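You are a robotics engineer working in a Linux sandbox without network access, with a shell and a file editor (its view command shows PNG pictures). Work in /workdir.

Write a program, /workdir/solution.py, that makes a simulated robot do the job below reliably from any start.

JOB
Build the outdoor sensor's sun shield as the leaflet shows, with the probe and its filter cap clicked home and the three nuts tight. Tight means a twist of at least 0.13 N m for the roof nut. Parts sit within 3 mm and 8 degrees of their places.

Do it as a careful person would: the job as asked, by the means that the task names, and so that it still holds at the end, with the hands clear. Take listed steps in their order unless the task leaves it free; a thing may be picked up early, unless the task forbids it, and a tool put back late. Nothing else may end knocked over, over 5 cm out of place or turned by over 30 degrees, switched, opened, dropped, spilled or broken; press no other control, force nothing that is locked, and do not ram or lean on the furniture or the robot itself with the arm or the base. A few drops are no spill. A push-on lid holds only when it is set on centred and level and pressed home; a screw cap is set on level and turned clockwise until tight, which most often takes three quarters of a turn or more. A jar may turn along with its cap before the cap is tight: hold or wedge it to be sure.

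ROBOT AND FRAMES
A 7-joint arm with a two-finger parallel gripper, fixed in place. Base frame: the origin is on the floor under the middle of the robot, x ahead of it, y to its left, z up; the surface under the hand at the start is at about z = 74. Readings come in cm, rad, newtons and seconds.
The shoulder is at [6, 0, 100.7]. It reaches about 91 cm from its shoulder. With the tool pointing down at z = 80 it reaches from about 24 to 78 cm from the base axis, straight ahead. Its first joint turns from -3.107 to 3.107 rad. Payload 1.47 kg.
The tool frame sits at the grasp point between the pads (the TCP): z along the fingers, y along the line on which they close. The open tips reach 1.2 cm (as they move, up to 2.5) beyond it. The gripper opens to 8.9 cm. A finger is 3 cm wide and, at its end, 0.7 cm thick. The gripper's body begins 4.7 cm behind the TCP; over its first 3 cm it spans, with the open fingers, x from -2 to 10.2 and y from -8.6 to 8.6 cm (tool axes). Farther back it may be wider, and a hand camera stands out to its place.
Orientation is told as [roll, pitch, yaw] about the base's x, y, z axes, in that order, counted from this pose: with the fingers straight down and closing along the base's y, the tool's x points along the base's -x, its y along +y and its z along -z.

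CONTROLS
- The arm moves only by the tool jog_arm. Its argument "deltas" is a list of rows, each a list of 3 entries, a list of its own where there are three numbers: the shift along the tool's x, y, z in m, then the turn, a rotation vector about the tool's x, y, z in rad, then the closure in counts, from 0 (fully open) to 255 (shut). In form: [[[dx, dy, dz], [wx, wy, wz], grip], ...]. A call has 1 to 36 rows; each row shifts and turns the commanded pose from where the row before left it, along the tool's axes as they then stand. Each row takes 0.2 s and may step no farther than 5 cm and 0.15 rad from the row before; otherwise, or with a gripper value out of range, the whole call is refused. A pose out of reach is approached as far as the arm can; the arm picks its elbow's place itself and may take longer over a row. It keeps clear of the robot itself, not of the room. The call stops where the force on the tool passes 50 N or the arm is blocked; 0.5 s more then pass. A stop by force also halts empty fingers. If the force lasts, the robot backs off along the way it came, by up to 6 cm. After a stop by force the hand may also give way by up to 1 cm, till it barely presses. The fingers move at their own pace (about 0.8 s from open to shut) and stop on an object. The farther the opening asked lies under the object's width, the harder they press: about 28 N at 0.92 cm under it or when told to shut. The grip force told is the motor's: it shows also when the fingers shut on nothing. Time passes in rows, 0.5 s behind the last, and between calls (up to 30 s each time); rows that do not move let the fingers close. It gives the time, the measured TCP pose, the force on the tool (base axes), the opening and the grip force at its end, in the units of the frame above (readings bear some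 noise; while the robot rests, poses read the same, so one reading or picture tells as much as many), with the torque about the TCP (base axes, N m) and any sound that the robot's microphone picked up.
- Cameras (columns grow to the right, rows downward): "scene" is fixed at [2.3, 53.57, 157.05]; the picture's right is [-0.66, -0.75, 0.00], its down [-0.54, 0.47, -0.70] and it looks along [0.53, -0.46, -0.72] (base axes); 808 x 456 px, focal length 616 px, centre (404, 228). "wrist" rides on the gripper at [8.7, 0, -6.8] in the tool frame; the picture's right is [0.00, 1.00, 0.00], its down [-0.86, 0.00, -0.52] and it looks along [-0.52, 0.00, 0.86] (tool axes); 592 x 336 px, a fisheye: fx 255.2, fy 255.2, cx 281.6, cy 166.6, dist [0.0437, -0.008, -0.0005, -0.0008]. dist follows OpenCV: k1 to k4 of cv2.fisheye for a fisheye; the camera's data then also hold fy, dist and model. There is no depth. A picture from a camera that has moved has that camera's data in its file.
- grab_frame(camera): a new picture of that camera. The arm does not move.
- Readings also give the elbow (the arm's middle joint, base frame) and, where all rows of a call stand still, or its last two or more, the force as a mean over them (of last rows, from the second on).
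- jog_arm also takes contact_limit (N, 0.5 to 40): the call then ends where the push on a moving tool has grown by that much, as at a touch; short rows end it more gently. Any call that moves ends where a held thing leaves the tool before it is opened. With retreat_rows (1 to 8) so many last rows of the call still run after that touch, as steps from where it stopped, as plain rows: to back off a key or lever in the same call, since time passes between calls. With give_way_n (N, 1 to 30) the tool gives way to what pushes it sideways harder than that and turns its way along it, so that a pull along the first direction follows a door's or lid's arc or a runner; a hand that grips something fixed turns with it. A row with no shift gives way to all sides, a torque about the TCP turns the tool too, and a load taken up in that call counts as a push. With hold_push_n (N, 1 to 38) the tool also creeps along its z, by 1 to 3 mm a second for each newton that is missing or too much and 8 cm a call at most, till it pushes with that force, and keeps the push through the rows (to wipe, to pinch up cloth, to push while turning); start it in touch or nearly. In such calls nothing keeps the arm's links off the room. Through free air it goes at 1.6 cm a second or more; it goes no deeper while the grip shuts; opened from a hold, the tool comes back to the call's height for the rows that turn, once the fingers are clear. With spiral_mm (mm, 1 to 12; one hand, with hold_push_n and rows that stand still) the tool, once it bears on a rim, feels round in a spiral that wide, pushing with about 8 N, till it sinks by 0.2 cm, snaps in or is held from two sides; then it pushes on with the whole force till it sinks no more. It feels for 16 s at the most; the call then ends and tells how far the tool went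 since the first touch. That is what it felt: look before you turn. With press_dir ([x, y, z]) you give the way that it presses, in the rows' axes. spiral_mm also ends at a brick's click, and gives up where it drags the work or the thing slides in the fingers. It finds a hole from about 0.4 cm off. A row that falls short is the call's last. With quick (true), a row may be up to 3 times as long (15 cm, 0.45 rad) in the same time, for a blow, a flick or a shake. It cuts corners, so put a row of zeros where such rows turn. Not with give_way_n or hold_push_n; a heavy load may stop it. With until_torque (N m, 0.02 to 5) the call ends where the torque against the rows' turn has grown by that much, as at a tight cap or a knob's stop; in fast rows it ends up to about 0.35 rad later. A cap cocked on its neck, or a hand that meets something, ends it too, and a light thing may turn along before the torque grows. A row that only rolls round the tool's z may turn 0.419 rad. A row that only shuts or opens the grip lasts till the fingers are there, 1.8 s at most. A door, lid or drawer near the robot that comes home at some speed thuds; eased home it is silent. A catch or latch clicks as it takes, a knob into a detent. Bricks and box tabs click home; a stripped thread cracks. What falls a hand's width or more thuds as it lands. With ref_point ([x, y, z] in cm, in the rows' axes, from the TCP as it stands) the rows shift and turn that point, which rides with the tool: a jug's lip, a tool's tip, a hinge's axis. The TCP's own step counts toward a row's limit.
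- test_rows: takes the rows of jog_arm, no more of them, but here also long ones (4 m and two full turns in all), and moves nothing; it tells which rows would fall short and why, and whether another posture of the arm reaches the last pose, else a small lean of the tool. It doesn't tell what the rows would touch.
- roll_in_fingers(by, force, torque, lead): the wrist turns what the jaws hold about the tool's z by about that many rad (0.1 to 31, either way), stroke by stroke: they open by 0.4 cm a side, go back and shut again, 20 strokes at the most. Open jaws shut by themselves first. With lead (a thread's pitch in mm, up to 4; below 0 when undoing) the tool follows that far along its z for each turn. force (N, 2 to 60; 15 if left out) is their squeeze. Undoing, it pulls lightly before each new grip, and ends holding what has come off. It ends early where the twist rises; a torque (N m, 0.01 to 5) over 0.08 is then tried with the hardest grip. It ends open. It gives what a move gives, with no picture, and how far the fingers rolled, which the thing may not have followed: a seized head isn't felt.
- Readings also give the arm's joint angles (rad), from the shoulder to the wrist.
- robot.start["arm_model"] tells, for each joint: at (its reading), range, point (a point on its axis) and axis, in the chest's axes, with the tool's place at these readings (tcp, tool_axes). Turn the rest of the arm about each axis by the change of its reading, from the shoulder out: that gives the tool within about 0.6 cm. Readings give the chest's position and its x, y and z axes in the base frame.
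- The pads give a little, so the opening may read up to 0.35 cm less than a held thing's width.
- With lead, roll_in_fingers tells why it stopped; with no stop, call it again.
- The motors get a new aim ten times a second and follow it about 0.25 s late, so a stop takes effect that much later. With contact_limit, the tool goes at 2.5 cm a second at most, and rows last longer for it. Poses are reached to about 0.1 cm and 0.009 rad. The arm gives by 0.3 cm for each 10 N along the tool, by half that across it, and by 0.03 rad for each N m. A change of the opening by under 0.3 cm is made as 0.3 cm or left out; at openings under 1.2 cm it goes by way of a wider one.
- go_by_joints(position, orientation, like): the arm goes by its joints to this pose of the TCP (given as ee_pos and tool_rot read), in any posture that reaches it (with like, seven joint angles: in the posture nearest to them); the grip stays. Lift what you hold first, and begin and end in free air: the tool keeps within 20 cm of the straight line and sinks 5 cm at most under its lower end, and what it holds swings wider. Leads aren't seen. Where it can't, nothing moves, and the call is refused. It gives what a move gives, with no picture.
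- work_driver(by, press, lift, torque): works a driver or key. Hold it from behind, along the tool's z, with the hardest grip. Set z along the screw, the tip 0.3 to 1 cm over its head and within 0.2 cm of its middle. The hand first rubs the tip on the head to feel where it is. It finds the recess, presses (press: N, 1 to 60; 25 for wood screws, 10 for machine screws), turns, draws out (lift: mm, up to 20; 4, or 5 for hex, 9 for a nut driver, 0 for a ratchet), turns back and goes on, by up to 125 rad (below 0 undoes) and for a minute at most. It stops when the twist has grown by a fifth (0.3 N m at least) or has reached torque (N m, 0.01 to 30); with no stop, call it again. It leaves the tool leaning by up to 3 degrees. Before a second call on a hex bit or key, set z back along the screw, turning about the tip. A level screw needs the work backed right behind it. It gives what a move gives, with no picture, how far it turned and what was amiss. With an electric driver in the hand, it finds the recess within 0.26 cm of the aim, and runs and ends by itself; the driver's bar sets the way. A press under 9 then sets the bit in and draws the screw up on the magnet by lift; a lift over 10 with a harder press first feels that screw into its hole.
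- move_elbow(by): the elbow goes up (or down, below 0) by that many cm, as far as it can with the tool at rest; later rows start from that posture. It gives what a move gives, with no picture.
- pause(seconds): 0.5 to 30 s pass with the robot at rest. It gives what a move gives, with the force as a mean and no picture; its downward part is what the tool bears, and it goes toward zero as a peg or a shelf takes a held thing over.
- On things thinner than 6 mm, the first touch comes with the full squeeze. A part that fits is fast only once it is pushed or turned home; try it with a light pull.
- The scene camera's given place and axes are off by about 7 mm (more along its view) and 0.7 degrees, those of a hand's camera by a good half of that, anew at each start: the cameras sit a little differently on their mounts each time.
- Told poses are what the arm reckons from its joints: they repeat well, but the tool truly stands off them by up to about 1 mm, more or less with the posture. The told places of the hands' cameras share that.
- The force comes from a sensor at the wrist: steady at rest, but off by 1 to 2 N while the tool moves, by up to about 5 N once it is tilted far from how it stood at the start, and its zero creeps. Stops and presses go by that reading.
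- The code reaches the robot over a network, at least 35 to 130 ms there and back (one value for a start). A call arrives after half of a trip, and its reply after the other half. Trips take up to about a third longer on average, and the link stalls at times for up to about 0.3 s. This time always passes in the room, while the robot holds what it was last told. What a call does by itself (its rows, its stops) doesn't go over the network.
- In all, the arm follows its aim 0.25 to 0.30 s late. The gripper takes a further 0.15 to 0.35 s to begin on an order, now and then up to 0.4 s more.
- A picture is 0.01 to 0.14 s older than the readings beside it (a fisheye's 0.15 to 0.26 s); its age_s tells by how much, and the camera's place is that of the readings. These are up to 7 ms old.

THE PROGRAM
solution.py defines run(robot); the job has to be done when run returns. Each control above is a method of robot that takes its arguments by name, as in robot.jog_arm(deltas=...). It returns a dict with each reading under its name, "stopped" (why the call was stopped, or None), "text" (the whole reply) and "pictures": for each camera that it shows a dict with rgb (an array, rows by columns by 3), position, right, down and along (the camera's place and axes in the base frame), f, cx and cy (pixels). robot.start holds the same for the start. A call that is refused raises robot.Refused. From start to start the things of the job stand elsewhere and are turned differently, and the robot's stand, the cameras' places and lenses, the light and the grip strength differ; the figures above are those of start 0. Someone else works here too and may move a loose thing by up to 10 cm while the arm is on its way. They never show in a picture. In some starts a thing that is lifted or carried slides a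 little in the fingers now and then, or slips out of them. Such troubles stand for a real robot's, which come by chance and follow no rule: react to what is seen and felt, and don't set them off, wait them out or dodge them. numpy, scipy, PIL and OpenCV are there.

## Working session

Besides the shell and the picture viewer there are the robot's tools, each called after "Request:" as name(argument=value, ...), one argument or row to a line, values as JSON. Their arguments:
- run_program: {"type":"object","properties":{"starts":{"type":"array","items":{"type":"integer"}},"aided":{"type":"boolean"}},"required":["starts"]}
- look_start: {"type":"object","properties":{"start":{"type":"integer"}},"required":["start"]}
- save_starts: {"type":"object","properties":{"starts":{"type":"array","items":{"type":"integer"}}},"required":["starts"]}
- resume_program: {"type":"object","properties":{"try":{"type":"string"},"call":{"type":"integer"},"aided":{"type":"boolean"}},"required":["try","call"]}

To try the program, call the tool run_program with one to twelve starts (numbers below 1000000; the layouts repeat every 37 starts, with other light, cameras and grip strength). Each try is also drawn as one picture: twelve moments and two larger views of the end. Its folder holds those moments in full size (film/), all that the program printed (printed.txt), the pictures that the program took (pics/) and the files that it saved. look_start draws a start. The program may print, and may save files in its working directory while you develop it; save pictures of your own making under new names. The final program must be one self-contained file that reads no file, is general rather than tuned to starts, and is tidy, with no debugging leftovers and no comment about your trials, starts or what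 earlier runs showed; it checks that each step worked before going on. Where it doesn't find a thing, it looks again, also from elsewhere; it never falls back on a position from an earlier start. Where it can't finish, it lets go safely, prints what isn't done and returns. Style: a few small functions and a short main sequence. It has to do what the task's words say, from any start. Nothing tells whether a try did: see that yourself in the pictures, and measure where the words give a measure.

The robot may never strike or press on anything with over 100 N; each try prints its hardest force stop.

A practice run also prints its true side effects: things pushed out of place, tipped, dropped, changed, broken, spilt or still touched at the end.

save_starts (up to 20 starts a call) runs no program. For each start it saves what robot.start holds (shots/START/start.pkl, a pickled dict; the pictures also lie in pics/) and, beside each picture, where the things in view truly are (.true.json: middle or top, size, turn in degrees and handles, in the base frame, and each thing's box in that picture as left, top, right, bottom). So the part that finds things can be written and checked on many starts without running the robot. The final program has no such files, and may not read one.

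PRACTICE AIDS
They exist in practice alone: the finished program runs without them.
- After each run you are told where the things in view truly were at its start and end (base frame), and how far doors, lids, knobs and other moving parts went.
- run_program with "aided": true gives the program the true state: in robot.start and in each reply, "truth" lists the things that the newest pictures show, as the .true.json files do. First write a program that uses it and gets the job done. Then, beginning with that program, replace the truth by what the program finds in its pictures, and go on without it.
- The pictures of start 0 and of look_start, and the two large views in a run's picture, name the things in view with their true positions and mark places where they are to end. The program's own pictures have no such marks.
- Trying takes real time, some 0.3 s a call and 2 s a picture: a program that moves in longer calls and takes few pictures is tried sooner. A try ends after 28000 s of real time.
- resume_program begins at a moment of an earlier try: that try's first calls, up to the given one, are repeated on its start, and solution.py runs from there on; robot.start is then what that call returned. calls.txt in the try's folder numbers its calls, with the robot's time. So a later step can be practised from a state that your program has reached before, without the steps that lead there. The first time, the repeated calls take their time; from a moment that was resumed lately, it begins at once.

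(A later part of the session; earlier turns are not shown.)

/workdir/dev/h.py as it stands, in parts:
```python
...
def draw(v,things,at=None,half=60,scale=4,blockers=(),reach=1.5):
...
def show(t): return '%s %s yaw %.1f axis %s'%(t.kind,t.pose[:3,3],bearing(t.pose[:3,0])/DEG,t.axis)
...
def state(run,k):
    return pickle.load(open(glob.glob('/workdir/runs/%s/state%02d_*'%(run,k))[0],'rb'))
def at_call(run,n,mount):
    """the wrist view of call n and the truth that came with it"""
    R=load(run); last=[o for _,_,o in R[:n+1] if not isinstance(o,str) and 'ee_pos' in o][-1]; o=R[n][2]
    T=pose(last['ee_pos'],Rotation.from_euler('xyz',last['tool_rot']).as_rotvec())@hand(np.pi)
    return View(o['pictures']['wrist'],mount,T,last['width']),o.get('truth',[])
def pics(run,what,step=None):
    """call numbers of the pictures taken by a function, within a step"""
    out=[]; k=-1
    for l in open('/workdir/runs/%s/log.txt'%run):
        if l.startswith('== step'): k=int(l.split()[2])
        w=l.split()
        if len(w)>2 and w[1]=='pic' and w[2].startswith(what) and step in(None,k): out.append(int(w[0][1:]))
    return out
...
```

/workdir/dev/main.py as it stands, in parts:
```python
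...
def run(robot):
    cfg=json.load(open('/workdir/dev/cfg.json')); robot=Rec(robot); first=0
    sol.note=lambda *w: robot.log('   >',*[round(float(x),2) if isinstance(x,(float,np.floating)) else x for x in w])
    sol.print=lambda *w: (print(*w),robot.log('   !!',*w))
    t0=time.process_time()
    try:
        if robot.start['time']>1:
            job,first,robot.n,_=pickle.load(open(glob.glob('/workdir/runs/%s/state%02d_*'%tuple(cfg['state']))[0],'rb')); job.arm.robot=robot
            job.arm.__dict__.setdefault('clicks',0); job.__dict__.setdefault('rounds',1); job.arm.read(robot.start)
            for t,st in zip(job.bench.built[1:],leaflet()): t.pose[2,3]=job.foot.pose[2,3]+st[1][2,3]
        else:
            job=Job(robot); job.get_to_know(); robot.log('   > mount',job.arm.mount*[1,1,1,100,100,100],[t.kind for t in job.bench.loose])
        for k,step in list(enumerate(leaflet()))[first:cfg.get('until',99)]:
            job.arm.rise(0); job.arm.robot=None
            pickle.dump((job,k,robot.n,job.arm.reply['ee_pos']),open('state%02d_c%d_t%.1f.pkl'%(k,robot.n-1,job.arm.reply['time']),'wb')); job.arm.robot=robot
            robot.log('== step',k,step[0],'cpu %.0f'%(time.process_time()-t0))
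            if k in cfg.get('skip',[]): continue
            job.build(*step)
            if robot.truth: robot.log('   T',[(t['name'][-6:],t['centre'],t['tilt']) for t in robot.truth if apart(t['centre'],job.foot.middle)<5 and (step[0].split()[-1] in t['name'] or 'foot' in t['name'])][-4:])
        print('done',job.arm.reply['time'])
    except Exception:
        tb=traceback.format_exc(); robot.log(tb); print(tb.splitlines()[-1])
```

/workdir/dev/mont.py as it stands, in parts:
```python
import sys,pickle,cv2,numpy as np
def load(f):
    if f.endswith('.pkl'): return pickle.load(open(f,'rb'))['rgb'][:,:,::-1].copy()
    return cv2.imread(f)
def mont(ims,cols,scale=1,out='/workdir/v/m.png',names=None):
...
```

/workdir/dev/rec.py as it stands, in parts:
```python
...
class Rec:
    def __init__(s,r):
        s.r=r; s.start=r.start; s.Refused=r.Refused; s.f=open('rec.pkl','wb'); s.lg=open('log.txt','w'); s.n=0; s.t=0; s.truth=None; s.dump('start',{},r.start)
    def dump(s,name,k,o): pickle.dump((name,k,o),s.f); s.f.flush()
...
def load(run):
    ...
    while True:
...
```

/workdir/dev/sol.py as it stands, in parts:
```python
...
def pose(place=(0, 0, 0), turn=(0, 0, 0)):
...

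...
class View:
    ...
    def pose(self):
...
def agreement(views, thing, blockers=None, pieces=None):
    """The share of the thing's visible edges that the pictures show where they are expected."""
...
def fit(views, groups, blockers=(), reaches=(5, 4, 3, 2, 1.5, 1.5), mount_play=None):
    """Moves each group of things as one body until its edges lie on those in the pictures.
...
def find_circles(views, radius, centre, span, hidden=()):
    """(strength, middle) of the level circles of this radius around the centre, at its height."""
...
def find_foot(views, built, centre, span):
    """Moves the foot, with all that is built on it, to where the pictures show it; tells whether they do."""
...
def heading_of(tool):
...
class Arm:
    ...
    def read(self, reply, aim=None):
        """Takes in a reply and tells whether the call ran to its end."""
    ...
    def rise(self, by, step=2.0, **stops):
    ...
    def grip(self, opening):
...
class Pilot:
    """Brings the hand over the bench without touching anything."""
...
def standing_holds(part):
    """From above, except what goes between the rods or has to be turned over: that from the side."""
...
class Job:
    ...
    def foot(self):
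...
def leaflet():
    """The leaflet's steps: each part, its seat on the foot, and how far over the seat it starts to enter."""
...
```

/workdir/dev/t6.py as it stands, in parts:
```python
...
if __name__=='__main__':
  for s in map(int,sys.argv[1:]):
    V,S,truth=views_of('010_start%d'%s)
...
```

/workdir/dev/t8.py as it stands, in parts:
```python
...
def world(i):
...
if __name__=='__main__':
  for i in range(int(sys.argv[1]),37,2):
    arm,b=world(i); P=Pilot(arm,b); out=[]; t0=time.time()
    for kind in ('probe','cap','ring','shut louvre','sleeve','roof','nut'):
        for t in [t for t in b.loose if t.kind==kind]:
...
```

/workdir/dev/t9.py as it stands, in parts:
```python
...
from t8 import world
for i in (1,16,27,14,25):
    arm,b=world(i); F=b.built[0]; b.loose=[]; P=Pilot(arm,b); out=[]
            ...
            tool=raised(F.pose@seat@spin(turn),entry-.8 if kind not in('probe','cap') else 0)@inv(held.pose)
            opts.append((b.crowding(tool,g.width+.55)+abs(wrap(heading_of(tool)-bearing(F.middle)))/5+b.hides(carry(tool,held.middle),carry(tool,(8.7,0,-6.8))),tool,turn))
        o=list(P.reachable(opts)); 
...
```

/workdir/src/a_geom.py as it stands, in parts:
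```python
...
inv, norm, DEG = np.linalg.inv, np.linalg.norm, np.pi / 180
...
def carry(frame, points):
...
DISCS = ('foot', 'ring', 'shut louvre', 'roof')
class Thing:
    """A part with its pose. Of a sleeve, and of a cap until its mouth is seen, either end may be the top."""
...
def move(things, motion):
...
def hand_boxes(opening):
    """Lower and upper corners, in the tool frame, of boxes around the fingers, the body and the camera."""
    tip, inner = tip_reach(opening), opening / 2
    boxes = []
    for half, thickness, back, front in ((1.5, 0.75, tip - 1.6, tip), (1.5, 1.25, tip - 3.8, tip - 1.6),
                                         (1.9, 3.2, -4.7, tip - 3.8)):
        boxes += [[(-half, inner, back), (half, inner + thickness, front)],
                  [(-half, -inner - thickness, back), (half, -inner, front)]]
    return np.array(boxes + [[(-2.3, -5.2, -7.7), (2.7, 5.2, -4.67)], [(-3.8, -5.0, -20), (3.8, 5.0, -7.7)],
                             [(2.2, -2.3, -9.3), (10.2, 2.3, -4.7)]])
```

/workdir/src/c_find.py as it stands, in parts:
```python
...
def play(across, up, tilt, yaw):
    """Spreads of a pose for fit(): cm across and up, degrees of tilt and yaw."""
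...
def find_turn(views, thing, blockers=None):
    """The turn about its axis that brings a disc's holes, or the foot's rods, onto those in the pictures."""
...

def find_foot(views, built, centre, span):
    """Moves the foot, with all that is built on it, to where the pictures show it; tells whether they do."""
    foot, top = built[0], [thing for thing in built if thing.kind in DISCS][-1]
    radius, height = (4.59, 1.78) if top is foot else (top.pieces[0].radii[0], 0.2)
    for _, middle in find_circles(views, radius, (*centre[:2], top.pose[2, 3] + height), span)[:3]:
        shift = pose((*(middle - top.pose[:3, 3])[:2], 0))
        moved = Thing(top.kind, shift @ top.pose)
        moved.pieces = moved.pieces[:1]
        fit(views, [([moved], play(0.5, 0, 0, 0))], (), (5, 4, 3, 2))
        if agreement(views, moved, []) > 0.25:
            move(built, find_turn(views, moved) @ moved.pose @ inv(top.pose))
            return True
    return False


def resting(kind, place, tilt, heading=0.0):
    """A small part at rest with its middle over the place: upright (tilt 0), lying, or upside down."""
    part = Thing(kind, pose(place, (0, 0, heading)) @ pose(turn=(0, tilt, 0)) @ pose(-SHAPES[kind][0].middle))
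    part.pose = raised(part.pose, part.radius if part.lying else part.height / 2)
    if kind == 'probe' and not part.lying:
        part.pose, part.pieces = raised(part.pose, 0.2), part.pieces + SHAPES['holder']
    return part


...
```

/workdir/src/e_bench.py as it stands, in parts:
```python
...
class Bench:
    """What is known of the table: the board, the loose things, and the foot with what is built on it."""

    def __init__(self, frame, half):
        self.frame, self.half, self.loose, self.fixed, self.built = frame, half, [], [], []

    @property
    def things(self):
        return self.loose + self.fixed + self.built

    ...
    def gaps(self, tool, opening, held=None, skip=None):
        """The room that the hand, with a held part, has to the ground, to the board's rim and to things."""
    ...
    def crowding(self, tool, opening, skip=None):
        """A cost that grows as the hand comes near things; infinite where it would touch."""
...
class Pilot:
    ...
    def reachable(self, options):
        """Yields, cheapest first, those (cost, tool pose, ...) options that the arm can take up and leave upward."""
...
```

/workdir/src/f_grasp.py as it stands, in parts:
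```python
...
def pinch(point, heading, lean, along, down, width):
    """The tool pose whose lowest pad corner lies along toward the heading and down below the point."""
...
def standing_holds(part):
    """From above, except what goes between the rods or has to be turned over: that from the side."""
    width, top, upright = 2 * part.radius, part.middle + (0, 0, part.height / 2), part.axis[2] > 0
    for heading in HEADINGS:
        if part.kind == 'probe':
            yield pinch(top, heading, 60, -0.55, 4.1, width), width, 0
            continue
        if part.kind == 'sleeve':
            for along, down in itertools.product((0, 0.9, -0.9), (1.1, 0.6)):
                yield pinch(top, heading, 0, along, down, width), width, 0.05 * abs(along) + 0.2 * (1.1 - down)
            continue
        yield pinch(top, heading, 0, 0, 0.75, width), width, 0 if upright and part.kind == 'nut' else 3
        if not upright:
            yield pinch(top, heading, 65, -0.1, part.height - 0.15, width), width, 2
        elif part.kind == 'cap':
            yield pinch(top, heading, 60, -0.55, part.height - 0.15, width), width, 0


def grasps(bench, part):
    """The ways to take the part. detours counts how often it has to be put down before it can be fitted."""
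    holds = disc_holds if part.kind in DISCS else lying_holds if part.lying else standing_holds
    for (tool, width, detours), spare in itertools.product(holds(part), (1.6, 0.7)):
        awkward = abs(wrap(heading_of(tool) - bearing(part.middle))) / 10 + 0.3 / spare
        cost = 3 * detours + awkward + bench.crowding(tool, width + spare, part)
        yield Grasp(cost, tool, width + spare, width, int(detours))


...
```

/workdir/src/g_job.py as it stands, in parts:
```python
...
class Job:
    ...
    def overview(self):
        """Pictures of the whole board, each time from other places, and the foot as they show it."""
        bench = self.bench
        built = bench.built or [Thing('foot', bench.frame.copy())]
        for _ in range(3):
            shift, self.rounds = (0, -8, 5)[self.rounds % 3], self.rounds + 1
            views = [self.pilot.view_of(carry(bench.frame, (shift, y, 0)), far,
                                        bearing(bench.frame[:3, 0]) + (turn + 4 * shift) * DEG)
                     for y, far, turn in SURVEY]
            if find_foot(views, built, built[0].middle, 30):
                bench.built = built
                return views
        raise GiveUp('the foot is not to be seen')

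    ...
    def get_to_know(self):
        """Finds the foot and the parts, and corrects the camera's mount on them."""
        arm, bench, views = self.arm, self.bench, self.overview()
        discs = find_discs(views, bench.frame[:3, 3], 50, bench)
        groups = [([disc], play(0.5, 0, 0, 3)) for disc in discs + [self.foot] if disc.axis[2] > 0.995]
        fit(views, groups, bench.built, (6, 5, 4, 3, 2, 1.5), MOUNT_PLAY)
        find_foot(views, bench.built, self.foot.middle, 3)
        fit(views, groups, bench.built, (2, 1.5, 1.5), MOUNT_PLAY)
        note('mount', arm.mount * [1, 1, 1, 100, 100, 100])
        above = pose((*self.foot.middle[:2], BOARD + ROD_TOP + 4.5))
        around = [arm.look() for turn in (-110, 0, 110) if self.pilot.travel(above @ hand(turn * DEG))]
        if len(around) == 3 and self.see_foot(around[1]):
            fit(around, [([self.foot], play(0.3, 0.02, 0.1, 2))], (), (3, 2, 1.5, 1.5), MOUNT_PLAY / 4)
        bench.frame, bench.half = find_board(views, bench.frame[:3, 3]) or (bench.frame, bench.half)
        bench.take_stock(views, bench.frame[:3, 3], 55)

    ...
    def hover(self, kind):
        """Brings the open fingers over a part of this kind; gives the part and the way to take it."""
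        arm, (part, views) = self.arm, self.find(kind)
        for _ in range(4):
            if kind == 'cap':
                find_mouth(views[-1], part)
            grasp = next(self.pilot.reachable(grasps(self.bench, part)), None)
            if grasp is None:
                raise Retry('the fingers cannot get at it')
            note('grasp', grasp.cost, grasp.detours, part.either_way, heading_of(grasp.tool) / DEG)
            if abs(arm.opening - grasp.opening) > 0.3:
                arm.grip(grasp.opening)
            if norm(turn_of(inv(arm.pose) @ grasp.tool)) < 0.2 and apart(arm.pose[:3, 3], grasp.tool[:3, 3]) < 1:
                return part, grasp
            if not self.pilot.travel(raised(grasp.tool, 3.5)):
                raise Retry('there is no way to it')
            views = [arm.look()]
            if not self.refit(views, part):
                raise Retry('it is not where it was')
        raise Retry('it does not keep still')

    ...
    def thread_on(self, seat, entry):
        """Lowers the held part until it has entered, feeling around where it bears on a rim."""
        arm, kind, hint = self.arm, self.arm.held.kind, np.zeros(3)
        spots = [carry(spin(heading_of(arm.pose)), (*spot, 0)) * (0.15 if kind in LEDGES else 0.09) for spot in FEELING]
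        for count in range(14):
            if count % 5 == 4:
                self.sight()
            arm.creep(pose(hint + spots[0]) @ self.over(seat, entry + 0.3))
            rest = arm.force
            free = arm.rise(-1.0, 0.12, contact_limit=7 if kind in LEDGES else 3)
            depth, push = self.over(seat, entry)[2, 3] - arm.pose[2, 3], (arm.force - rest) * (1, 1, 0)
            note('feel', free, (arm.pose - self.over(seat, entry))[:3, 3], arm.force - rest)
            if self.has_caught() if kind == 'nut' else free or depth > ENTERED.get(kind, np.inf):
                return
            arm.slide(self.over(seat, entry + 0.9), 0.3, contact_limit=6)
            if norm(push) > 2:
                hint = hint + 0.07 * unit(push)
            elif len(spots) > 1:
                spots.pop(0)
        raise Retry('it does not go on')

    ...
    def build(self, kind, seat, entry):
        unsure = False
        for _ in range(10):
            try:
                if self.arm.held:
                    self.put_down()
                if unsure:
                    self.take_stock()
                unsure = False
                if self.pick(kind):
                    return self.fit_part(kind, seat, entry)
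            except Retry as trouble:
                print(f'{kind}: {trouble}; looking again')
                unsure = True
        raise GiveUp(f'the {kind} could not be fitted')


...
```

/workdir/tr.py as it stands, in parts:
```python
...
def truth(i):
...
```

View /workdir/v/m.png

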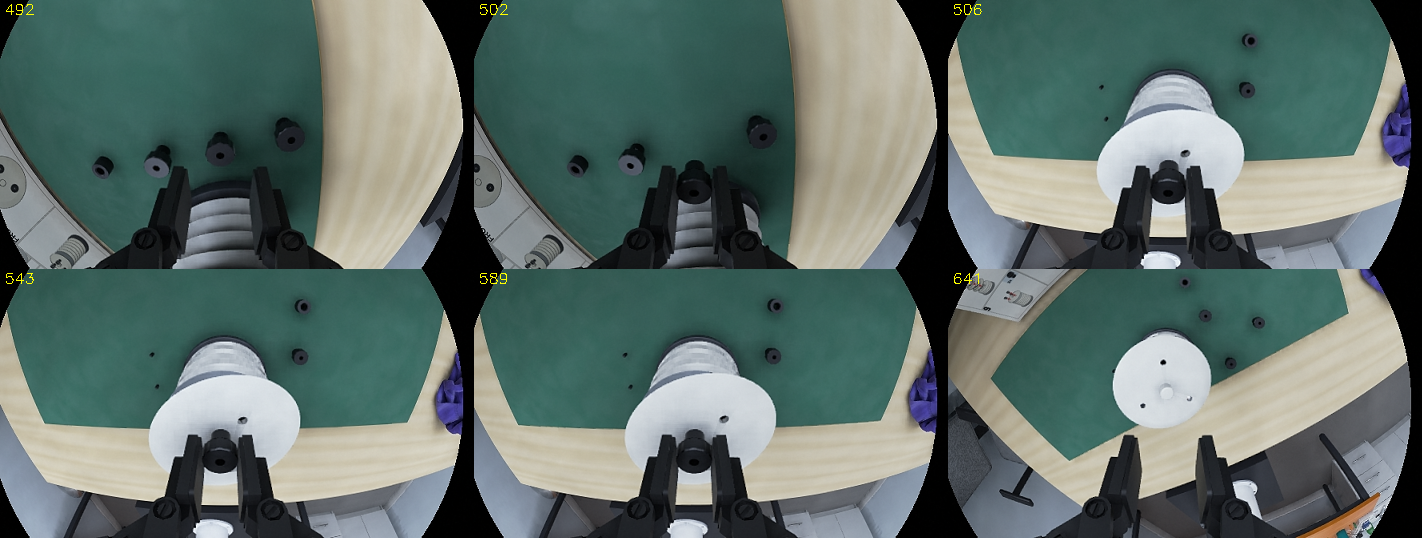

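```bash
cd /workdir; sed -n '196,222p' runs/016_start1/log.txt | sed 's/stopped in row \([0-9]*\): the force on the tool changed.*/STOP\1/' | cut -c1-140; grep -c . runs/016_start1/log.txt; grep "> grasp" runs/016_start1/log.txt | tr '\n' ' '
```

```text
#649 pic view_of<overview<take_stock<build
#650 go_ travel<view_of<overview<take_stock t916 212722 [67.56, 1.77, 105.55] F [0.1, -0.5, -0.2] w 3.28  
#651 pic view_of<overview<take_stock<build
#652 go_ travel<view_of<overview<take_stock t917 212727 [67.39, 17.05, 103.6] F [0.5, 0.1, -0.6] w 3.28  
#653 pic view_of<overview<take_stock<build
#654 go_ travel<view_of<overview<take_stock t919 212734 [64.7, 6.23, 98.01] F [0.1, -0.4, 0.0] w 3.28  
#655 pic view_of<overview<take_stock<build
#656 go_ travel<view_of<overview<take_stock t924 212746 [66.55, -14.74, 98.04] F [0.2, -0.4, 0.0] w 3.28  
#657 pic view_of<overview<take_stock<build
#658 go_ travel<view_of<overview<take_stock t929 212800 [67.41, -14.98, 103.65] F [0.2, -0.5, -0.2] w 3.28  
#659 pic view_of<overview<take_stock<build
#660 go_ travel<view_of<find<hover t936 212839 [57.14, -13.51, 86.91] F [0.5, -0.8, 0.0] w 3.28  
#661 pic view_of<find<hover<pick
#662 go_ travel<view_of<find<hover t940 213001 [60.25, -12.63, 86.9] F [0.2, -0.7, 0.0] w 3.28  
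#663 pic view_of<find<hover<pick
   > refit nut [ 59.09 -13.98  76.11] 0.67 0.83
   > grasp 0.39 0 False -15.0
#664 jog grip<hover t942 213116 [60.24, -12.62, 86.91] F [0.1, -0.7, 0.1] w 3.61  
#665 go_ travel<hover<pick<build t946 213300 [59.12, -13.97, 82.45] F [0.6, -0.9, 0.1] w 3.61  
#666 pic hover<pick<build<run
   > refit nut [ 59.08 -14.    76.11] 0.57 0.94
   > grasp 0.39 0 False -15.0
#667 jog pick<build<run t948 213408 [59.13, -14.14, 80.88] F [3.0, -3.2, -1.7] w 3.61 STOP6
#668 jog grip<pick t948 213458 [59.14, -14.14, 80.89] F [3.0, -3.1, -1.6] w 3.61  
#669 jog pick<build t950 213550 [59.05, -13.91, 85.0] F [0.3, -0.5, -0.3] w 3.61  
   !! nut: the fingers met something; looking again
#670 go_ travel<view_of<overview<take_stock t952 213557 [67.25, -3.86, 105.51] F [0.4, -0.6, -0.3] w 3.61  
580
   > grasp 2.23 0 False 255.0    > grasp 2.71 0 False 255.0    > grasp 0.39 0 False -15.0    > grasp 0.39 0 False -15.0    > grasp 0.55 0 False -60.0    > grasp 0.55 0 False -60.0    > grasp 0.51 0 False -60.0    > grasp 0.51 0 False -60.0    > grasp 0.46 0 False 0.0    > grasp 0.46 0 False 0.0    > grasp 0.5 0 False 0.0    > grasp 0.49 0 False 0.0    > grasp 0.49 0 False 0.0    > grasp 0.49 0 False 0.0    > grasp 0.5 0 False -60.0    > grasp 0.51 0 False -60.0    > grasp 0.51 0 False -60.0    > grasp 0.5 0 False -60.0    > grasp 0.51 0 False -60.0    > grasp 0.51 0 False -60.0 
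```

```bash
cd /workdir; cat > dev/t12.py <<'E'
from h import *
run='016_start1'; R=load(run); job=state('012_start1',13)[0]; m=job.arm.mount
for t,st in zip(job.bench.built[1:],leaflet()): t.pose[2,3]=job.foot.pose[2,3]+st[1][2,3]
P=[n-481 for n in pics(run,'view_of<overview')]; print(P[:15])
for k in (0,5):
    V=[at_call(run,n,m)[0] for n in P[k:k+5]]; T=at_call(run,P[k],m)[1]
    top=job.bench.built[-1]
    print([(round(s,2),c.round(1)) for s,c in find_circles(V,6.0,(55.6,-4,89.2),30)[:4]])
    print(find_foot(V,job.bench.built,job.foot.middle,30),show(job.foot),[(t['centre'],t['yaw'],t['tilt']) for t in T if t['name'] in('shield foot','shield roof')])
mont([draw(v,[job.foot,top],job.foot.middle+(0,0,8),half=90,scale=1.6) for v in V],5)
E
python3 dev/t12.py
```

```text
[160, 162, 164, 166, 168, 170, 172, 174, 176, 178, 190, 192, 194, 196, 198]
[(np.float64(0.54), array([56.8, -4.8, 89.2]))]
False foot [55.595 -3.893 74.974] yaw -0.4 axis [-0.004 -0.001  1.   ] [([55.7, -4.1, 82.9], -90.0, 0), ([56.8, -5.2, 90.8], -119.0, 13)]
[(np.float64(0.48), array([57.1, -4.8, 89.2])), (np.float64(0.36), array([ 60.8, -32.5,  89.2])), (np.float64(0.33), array([ 57.6, -24.8,  89.2]))]
True foot [ 60.738 -32.941  74.974] yaw 11.6 axis [-0.004 -0.001  1.   ] [([55.7, -4.1, 82.9], -90.0, 0), ([56.8, -5.2, 90.8], -119.0, 13)]
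```

View /workdir/v/m.png

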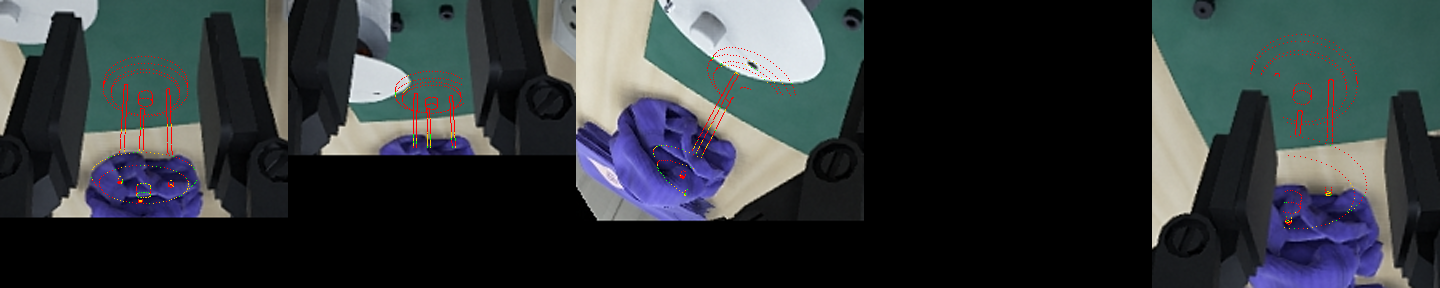

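```bash
cd /workdir; python3 - <<'E'
def sub(f,a,b):
    s=open(f).read(); assert s.count(a)==1,(f,a,s.count(a)); open(f,'w').write(s.replace(a,b))
sub('src/a_geom.py','''    return np.array(boxes + [[(-2.3, -5.2, -7.7), (2.7, 5.2, -4.67)], [(-3.8, -5.0, -20), (3.8, 5.0, -7.7)],
''','''    wide = max(5.2, inner + 4.15)
    return np.array(boxes + [[(-2.3, -wide, -7.7), (2.7, wide, -4.67)], [(-4.7, -5.0, -20), (4.7, 5.0, -7.7)],
''')
s=open('src/c_find.py').read(); i=s.index('def find_foot'); j=s.index('def resting')
s=s[:i]+'''def find_foot(views, built, span):
    """Moves the foot, with all that is built on it, to where the pictures show it; tells whether they do."""
    foot, top = built[0], [thing for thing in built if thing.kind in DISCS][-1]
    radius, height = (4.59, 1.78) if top is foot else (top.pieces[0].radii[0], 0.2)
    for _, middle in find_circles(views, radius, carry(top.pose, (0, 0, height)), span)[:3]:
        moved = Thing(top.kind, pose((*(middle - top.pose[:3, 3])[:2], 0)) @ top.pose)
        moved.pieces = moved.pieces[:1]
        fit(views, [([moved], play(0.5, 0, 0, 0))], (), (5, 4, 3, 2))
        shown, moved.pieces = agreement(views, moved, []), top.pieces
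        motion = find_turn(views, moved) @ moved.pose @ inv(top.pose)
        stack = [Thing(thing.kind, motion @ thing.pose) for thing in built]
        if shown > 0.25 and (top is foot or agreement(views, stack[0], stack) > 0.25):
            move(built, motion)
            return True
    return False


'''+s[j:]; open('src/c_find.py','w').write(s)
sub('src/g_job.py',"find_foot(views, built, built[0].middle, 30)","find_foot(views, built, 14 if bench.built else 30)")
sub('src/g_job.py',"find_foot(views, bench.built, self.foot.middle, 3)","find_foot(views, bench.built, 3)")
sub('src/f_grasp.py','''        if part.kind == 'sleeve':
            for along''','''        if part.kind == 'sleeve' or part.kind == 'nut' and upright:
            yield pinch(top, heading, -14, 1.45, 1.45 if part.kind == 'sleeve' else 1.1, width), width, 0.08
        if part.kind == 'sleeve':
            for along''')
sub('src/f_grasp.py','''        cost = 3 * detours + awkward + bench.crowding(tool, width + spare, part)
''','''        failures = sum(norm((tool - failed)[:3] * (3, 3, 3, 1)) < 3 for failed in bench.failed)
        cost = 3 * detours + 2 * failures + awkward + bench.crowding(tool, width + spare, part)
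''')
sub('src/e_bench.py','''        self.frame, self.half, self.loose, self.fixed, self.built = frame, half, [], [], []
''','''        self.frame, self.half = frame, half
        self.loose, self.fixed, self.built, self.failed = [], [], [], []
''')
sub('src/e_bench.py','''"""What is known of the table: the board, the loose things, and the foot with what is built on it."""''','''"""What is known of the table: the board, the loose parts, the pegs and the holder that are fixed to it,
    the foot with what is built on it, and the tool poses at which a grasp failed."""''')
sub('src/g_job.py','''            arm.grip(grasp.opening)
            arm.rise(4)
''','''            bench.failed.append(grasp.tool)
            arm.grip(grasp.opening)
            arm.rise(4)
''')
sub('src/g_job.py',"for _ in range(10):\n            try:","for _ in range(9):\n            try:")
sub('src/g_job.py',"for count in range(14):","for count in range(11):")
sub('dev/rec.py',"            s.n+=1\n","            s.n+=1\n            if time.time()>s.end: raise TimeoutError('wall clock guard')\n")
sub('dev/rec.py',"s.truth=None;","s.truth=None; s.end=time.time()+1e6;")
sub('dev/main.py',"first=0\n","first=0; robot.end=time.time()+60*cfg.get('minutes',120)\n")
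sub('dev/main.py',"job.__dict__.setdefault('rounds',1);","job.__dict__.setdefault('rounds',1); job.bench.__dict__.setdefault('failed',[]);")
s=open('dev/t8.py').read(); i=s.index("    for kind in ('probe'")
s=s[:i]+'''    for kind,seat,entry in leaflet():
        t=next((t for t in b.loose if t.kind==kind),None)
        if t:
            g=next(P.reachable(grasps(b,t)),None)
            if g is None: out.append('NONE %s %s'%(kind,t.middle))
            elif g.cost>1.6 and kind not in('cap','shut louvre'): out.append('%s%s %.1f'%(kind[:3],'L' if t.lying else '',g.cost))
            elif kind in('nut','sleeve'): out.append('%s%.0f/%.1f'%(kind[0],np.arcsin(g.tool[2,0])/DEG,b.gaps(g.tool,g.opening,skip=t)[2]))
            b.loose.remove(t)
        b.built.append(Thing(kind,b.built[0].pose@seat))
    print(i,'%.0fs'%(time.time()-t0),*out)
'''
s=s.replace("range(int(sys.argv[1]),37,2)","map(int,sys.argv[1:])"); open('dev/t8.py','w').write(s)
s=open('dev/t9.py').read().replace("opts.append((b.crowding(tool,g.width+.55)","opts.append((b.crowding(tool,g.width)").replace("(1,16,27,14,25)","(1,16,27)"); open('dev/t9.py','w').write(s)
E
python3 -c "import sys;sys.path.insert(0,'dev');import h"; sed -i 's/job.foot.middle,30),show/14),show/' dev/t12.py; python3 dev/t12.py | tail -3 | cut -c1-100
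(python3 dev/t8.py 0 3 13 15 16 17 20 > /tmp/a.txt 2>&1 &  python3 dev/t8.py 22 26 27 28 30 35 1 > /tmp/b.txt 2>&1; wait); cat /tmp/a.txt /tmp/b.txt; python3 dev/t9.py
```

```text
False foot [55.595 -3.893 74.974] yaw -0.4 axis [-0.004 -0.001  1.   ] [([55.7, -4.1, 82.9], -90.0, 
[(np.float64(0.48), array([57.1, -4.8, 89.2])), (np.float64(0.36), array([ 60.8, -32.5,  89.2])), (n
False foot [55.595 -3.893 74.974] yaw -0.4 axis [-0.004 -0.001  1.   ] [([55.7, -4.1, 82.9], -90.0, 
0 3s s0/1.7 s-14/2.0 s-30/6.5 n0/1.1 n-14/2.3
3 2s s-30/5.1 s-14/1.8 s-14/2.9 n0/3.5 n-14/2.3
13 2s s-30/2.8 s-14/2.5 s0/2.0 n0/1.1 n-14/2.3
15 3s rin 3.7 NONE sleeve [ 46.4 -11.1  74.9] s-14/1.8 s-14/2.9 nutL 4.0 n-14/3.4
16 2s s-30/4.0 s-14/1.9 s-14/3.0 roo 3.7 n-14/2.3 n-14/2.2
17 2s sleL 7.1 s-14/2.5 s0/1.8 n-14/3.3 n-14/2.3
20 2s s-30/2.9 s0/1.9 s-14/2.9 n0/1.1 n-14/2.3
22 2s s-30/4.8 s-14/1.8 s-14/2.9 n0/1.2 n0/2.0
26 2s s-14/1.9 sleL 1.6 s-14/2.9 n0/3.4 n-14/2.3
27 3s rin 4.0 s0/1.6 s-14/1.8 s-14/2.9 roo 3.7 nut 6.4 n-14/3.4
28 3s s0/1.6 s-14/1.8 s-14/2.9 n-14/3.5 nutL 3.7
30 2s s0/1.8 s-30/7.1 s-14/2.9 n0/1.1 n-14/2.3
35 2s s-30/3.8 s-14/1.8 s-14/2.9 n0/1.1 n-14/2.3
1 3s s0/1.6 s-14/1.8 s-14/2.9 n0/1.1 n-14/2.3
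1 pr:3,1.8,0,h0.0 prL:3,1.1,0,h0.0 ca:5,1.9,0,h0.0 NONE cap ri:2,0.7,-60,h5.6 ri:2,0.7,-60,h4.0 ri:2,0.7,-60,h2.4 ri:2,0.7,-60,h0.8 ri:2,0.7,-60,h0.0 ri:2,0.7,-60,h0.0 sh:2,0.7,-60,h0.0 sl:22,1.6,0,h0.4 slL:2,2.1,240,h1.8 sl:23,1.6,0,h0.4 slL:10,1.6,0,h1.8 sl:22,1.6,0,h0.4 slL:10,1.6,0,h1.8 ro:2,0.7,-60,h0.0 nu:22,0.6,0,h0.0 nu:21,0.8,-60,h0.0 nu:20,0.8,60,h0.0
16 pr:2,1.8,-45,h0.0 prL:2,1.1,-45,h0.0 ca:4,1.9,-45,h0.0 NONE cap ri:2,0.7,255,h5.6 ri:2,0.7,255,h4.0 ri:2,0.7,255,h2.4 ri:2,0.7,255,h0.8 ri:2,0.7,255,h0.0 ri:2,0.7,255,h0.0 sh:2,0.7,255,h0.0 sl:22,1.6,-45,h0.4 NONE sleeve sl:22,1.6,-45,h0.4 slL:10,1.6,-45,h1.8 sl:23,1.6,-45,h0.4 slL:8,1.6,-45,h1.8 ro:2,0.7,255,h0.0 nu:22,0.6,-45,h0.0 nu:21,0.8,255,h0.0 nu:21,0.8,15,h0.0
27 pr:2,1.9,0,h0.0 prL:2,1.2,0,h0.0 ca:4,1.9,0,h0.0 NONE cap ri:3,0.7,-60,h5.6 ri:3,0.7,-60,h4.0 ri:3,0.7,-60,h2.4 ri:3,0.7,-60,h0.8 ri:3,0.7,-60,h0.0 ri:3,0.7,-60,h0.0 sh:3,0.7,-60,h0.0 sl:23,1.7,-15,h0.4 NONE sleeve sl:23,1.7,-15,h0.4 slL:10,1.7,-15,h1.4 sl:23,1.7,-15,h0.4 slL:8,1.7,0,h1.8 ro:3,0.7,-60,h0.0 nu:23,0.6,0,h0.0 nu:22,0.7,-60,h0.0 nu:21,0.8,60,h0.0
```

```bash
cd /workdir; cat > dev/t13.py <<'E'
from h import *
from t8 import world
arm,b=world(15); P=Pilot(arm,b); F=b.built[0]
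b.loose=[t for t in b.loose if t.kind in('sleeve','nut','roof')]
for kind,seat,entry in leaflet()[:9]: b.built.append(Thing(kind,F.pose@seat))
print(F.middle,[(t.kind,t.middle) for t in b.loose]); t=[t for t in b.loose if t.kind=='sleeve'][0]; print(carry(inv(b.frame),t.middle),b.half)
G=[(min(b.gaps(tool,w+.7,skip=t)),np.round(b.gaps(tool,w+.7,skip=t),2),round(heading_of(tool)/DEG),d) for tool,w,d in standing_holds(t)]
for g in sorted(G,key=lambda g:-g[0])[:6]: print(g)
E
python3 dev/t13.py; python3 -c "
import sys;sys.path.insert(0,'dev')
from h import *
from tr import truth
print([t for t in truth(15) if 'sleeve' in t['name']][0])
for i in range(37):
    print(i,[(t['centre'][2],t['tilt']) for t in truth(i) if ('sleeve' in t['name'] and (t['centre'][2]!=75.9 or t['tilt']))],end='; ') if any('sleeve' in t['name'] and (t['centre'][2]!=75.9 or t['tilt']) for t in truth(i)) else 0"
```

```text
[ 57.  -10.   76.5] [('sleeve', array([ 46.4, -11.1,  74.9])), ('sleeve', array([55.5,  0. , 75.9])), ('sleeve', array([60.5,  0. , 75.9])), ('roof', array([ 67.5 , -30.  ,  76.26])), ('nut', array([ 44.6 , -13.8 ,  74.99])), ('nut', array([46.1  , -6.6  , 75.095]))]
[-16.6  -1.1  -0.1] [15.75 39.7 ]
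(np.float64(0.16907290828438776), array([0.19, 0.29, 0.17]), 165, 0.14500000000000005)
(np.float64(0.0696306440550957), array([0.19, 0.29, 0.07]), 195, 0.10000000000000003)
(np.float64(0.01941013404903469), array([0.19, 0.29, 0.02]), 105, 0.14500000000000005)
(np.float64(0.014405668216819656), array([0.19, 0.31, 0.01]), 90, 0.10000000000000003)
(np.float64(0.014405668216819656), array([0.19, 0.31, 0.01]), 90, 0.14500000000000005)
(np.float64(0.014405668216819656), array([0.19, 0.31, 0.01]), 270, 0.10000000000000003)
{'name': 'roof sleeve', 'centre': [46.4, -11.1, 74.9], 'size': [1.2, 1.2, 1.8], 'yaw': 155.0, 'tilt': 0, 'foot_top_z': [74.0, 75.8], 'box': [446, 302, 454, 311]}
0 [(74.6, 90)]; 3 [(74.6, 90)]; 6 [(74.9, 0)]; 8 [(74.9, 0)]; 13 [(74.6, 90), (74.9, 0)]; 14 [(74.9, 0)]; 15 [(74.9, 0)]; 16 [(74.6, 90)]; 17 [(74.6, 90), (74.9, 0)]; 20 [(74.6, 90), (74.9, 0)]; 21 [(74.9, 0)]; 22 [(74.6, 90)]; 24 [(74.9, 0)]; 25 [(74.9, 0)]; 26 [(74.6, 90)]; 29 [(74.9, 0), (74.9, 0)]; 30 [(74.6, 90)]; 32 [(74.9, 0)]; 33 [(74.9, 0), (74.9, 0)]; 35 [(74.6, 90)]; 36 [(74.9, 0)]; 
```

```bash
cd /workdir; ls -la src dev; cat dev/cfg.json; cat solution.py
```

```text
dev:
total 196
drwxr-xr-x 3 agent agent  4096 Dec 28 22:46 .
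drwxr-xr-x 9 agent agent  4096 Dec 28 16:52 ..
drwxr-xr-x 2 agent agent  4096 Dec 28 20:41 __pycache__
-rw-r--r-- 1 agent agent  3500 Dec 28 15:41 base.py
-rw-r--r-- 1 agent agent    39 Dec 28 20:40 cfg.json
-rw-r--r-- 1 agent agent  1767 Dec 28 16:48 col.py
-rw-r--r-- 1 agent agent  3474 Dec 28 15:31 geo1.py
-rw-r--r-- 1 agent agent   670 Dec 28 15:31 geo2.py
-rw-r--r-- 1 agent agent  1166 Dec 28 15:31 geo3.py
-rw-r--r-- 1 agent agent  1695 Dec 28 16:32 geo4.py
-rw-r--r-- 1 agent agent  6766 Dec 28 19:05 h.py
-rw-r--r-- 1 agent agent  1310 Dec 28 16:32 kin.py
-rw-r--r-- 1 agent agent  2011 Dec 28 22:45 main.py
-rw-r--r-- 1 agent agent   810 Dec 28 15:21 mont.py
-rw-r--r-- 1 agent agent  1721 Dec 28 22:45 rec.py
-rw-r--r-- 1 agent agent 65760 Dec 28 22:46 sol.py
-rw-r--r-- 1 agent agent  1491 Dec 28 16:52 t1.py
-rw-r--r-- 1 agent agent  1168 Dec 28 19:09 t10.py
-rw-r--r-- 1 agent agent   880 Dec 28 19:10 t11.py
-rw-r--r-- 1 agent agent   688 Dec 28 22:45 t12.py
-rw-r--r-- 1 agent agent   559 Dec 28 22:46 t13.py
-rw-r--r-- 1 agent agent  1080 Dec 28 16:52 t2.py
-rw-r--r-- 1 agent agent  1102 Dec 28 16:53 t3.py
-rw-r--r-- 1 agent agent   555 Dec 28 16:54 t4.py
-rw-r--r-- 1 agent agent   508 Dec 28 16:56 t5.py
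-rw-r--r-- 1 agent agent  1226 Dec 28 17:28 t6.py
-rw-r--r-- 1 agent agent   698 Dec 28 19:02 t7.py
-rw-r--r-- 1 agent agent  1584 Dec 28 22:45 t8.py
-rw-r--r-- 1 agent agent  1220 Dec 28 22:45 t9.py
-rw-r--r-- 1 agent agent   708 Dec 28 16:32 t_kin.py
-rw-r--r-- 1 agent agent  2769 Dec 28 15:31 vis.py
-rw-r--r-- 1 agent agent   299 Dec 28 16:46 zoom.py

src:
total 88
drwxr-xr-x 2 agent agent  4096 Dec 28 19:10 .
drwxr-xr-x 9 agent agent  4096 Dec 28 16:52 ..
-rw-r--r-- 1 agent agent  6969 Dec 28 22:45 a_geom.py
-rw-r--r-- 1 agent agent  7620 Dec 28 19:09 b_vision.py
-rw-r--r-- 1 agent agent 12725 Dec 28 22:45 c_find.py
-rw-r--r-- 1 agent agent  6477 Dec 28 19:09 d_arm.py
-rw-r--r-- 1 agent agent  8274 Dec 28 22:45 e_bench.py
-rw-r--r-- 1 agent agent  5639 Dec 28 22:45 f_grasp.py
-rw-r--r-- 1 agent agent 18056 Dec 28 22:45 g_job.py
{"state":["012_start1",13],"until":14}
import sys; sys.path.insert(0,'/workdir/dev')
from main import run
```

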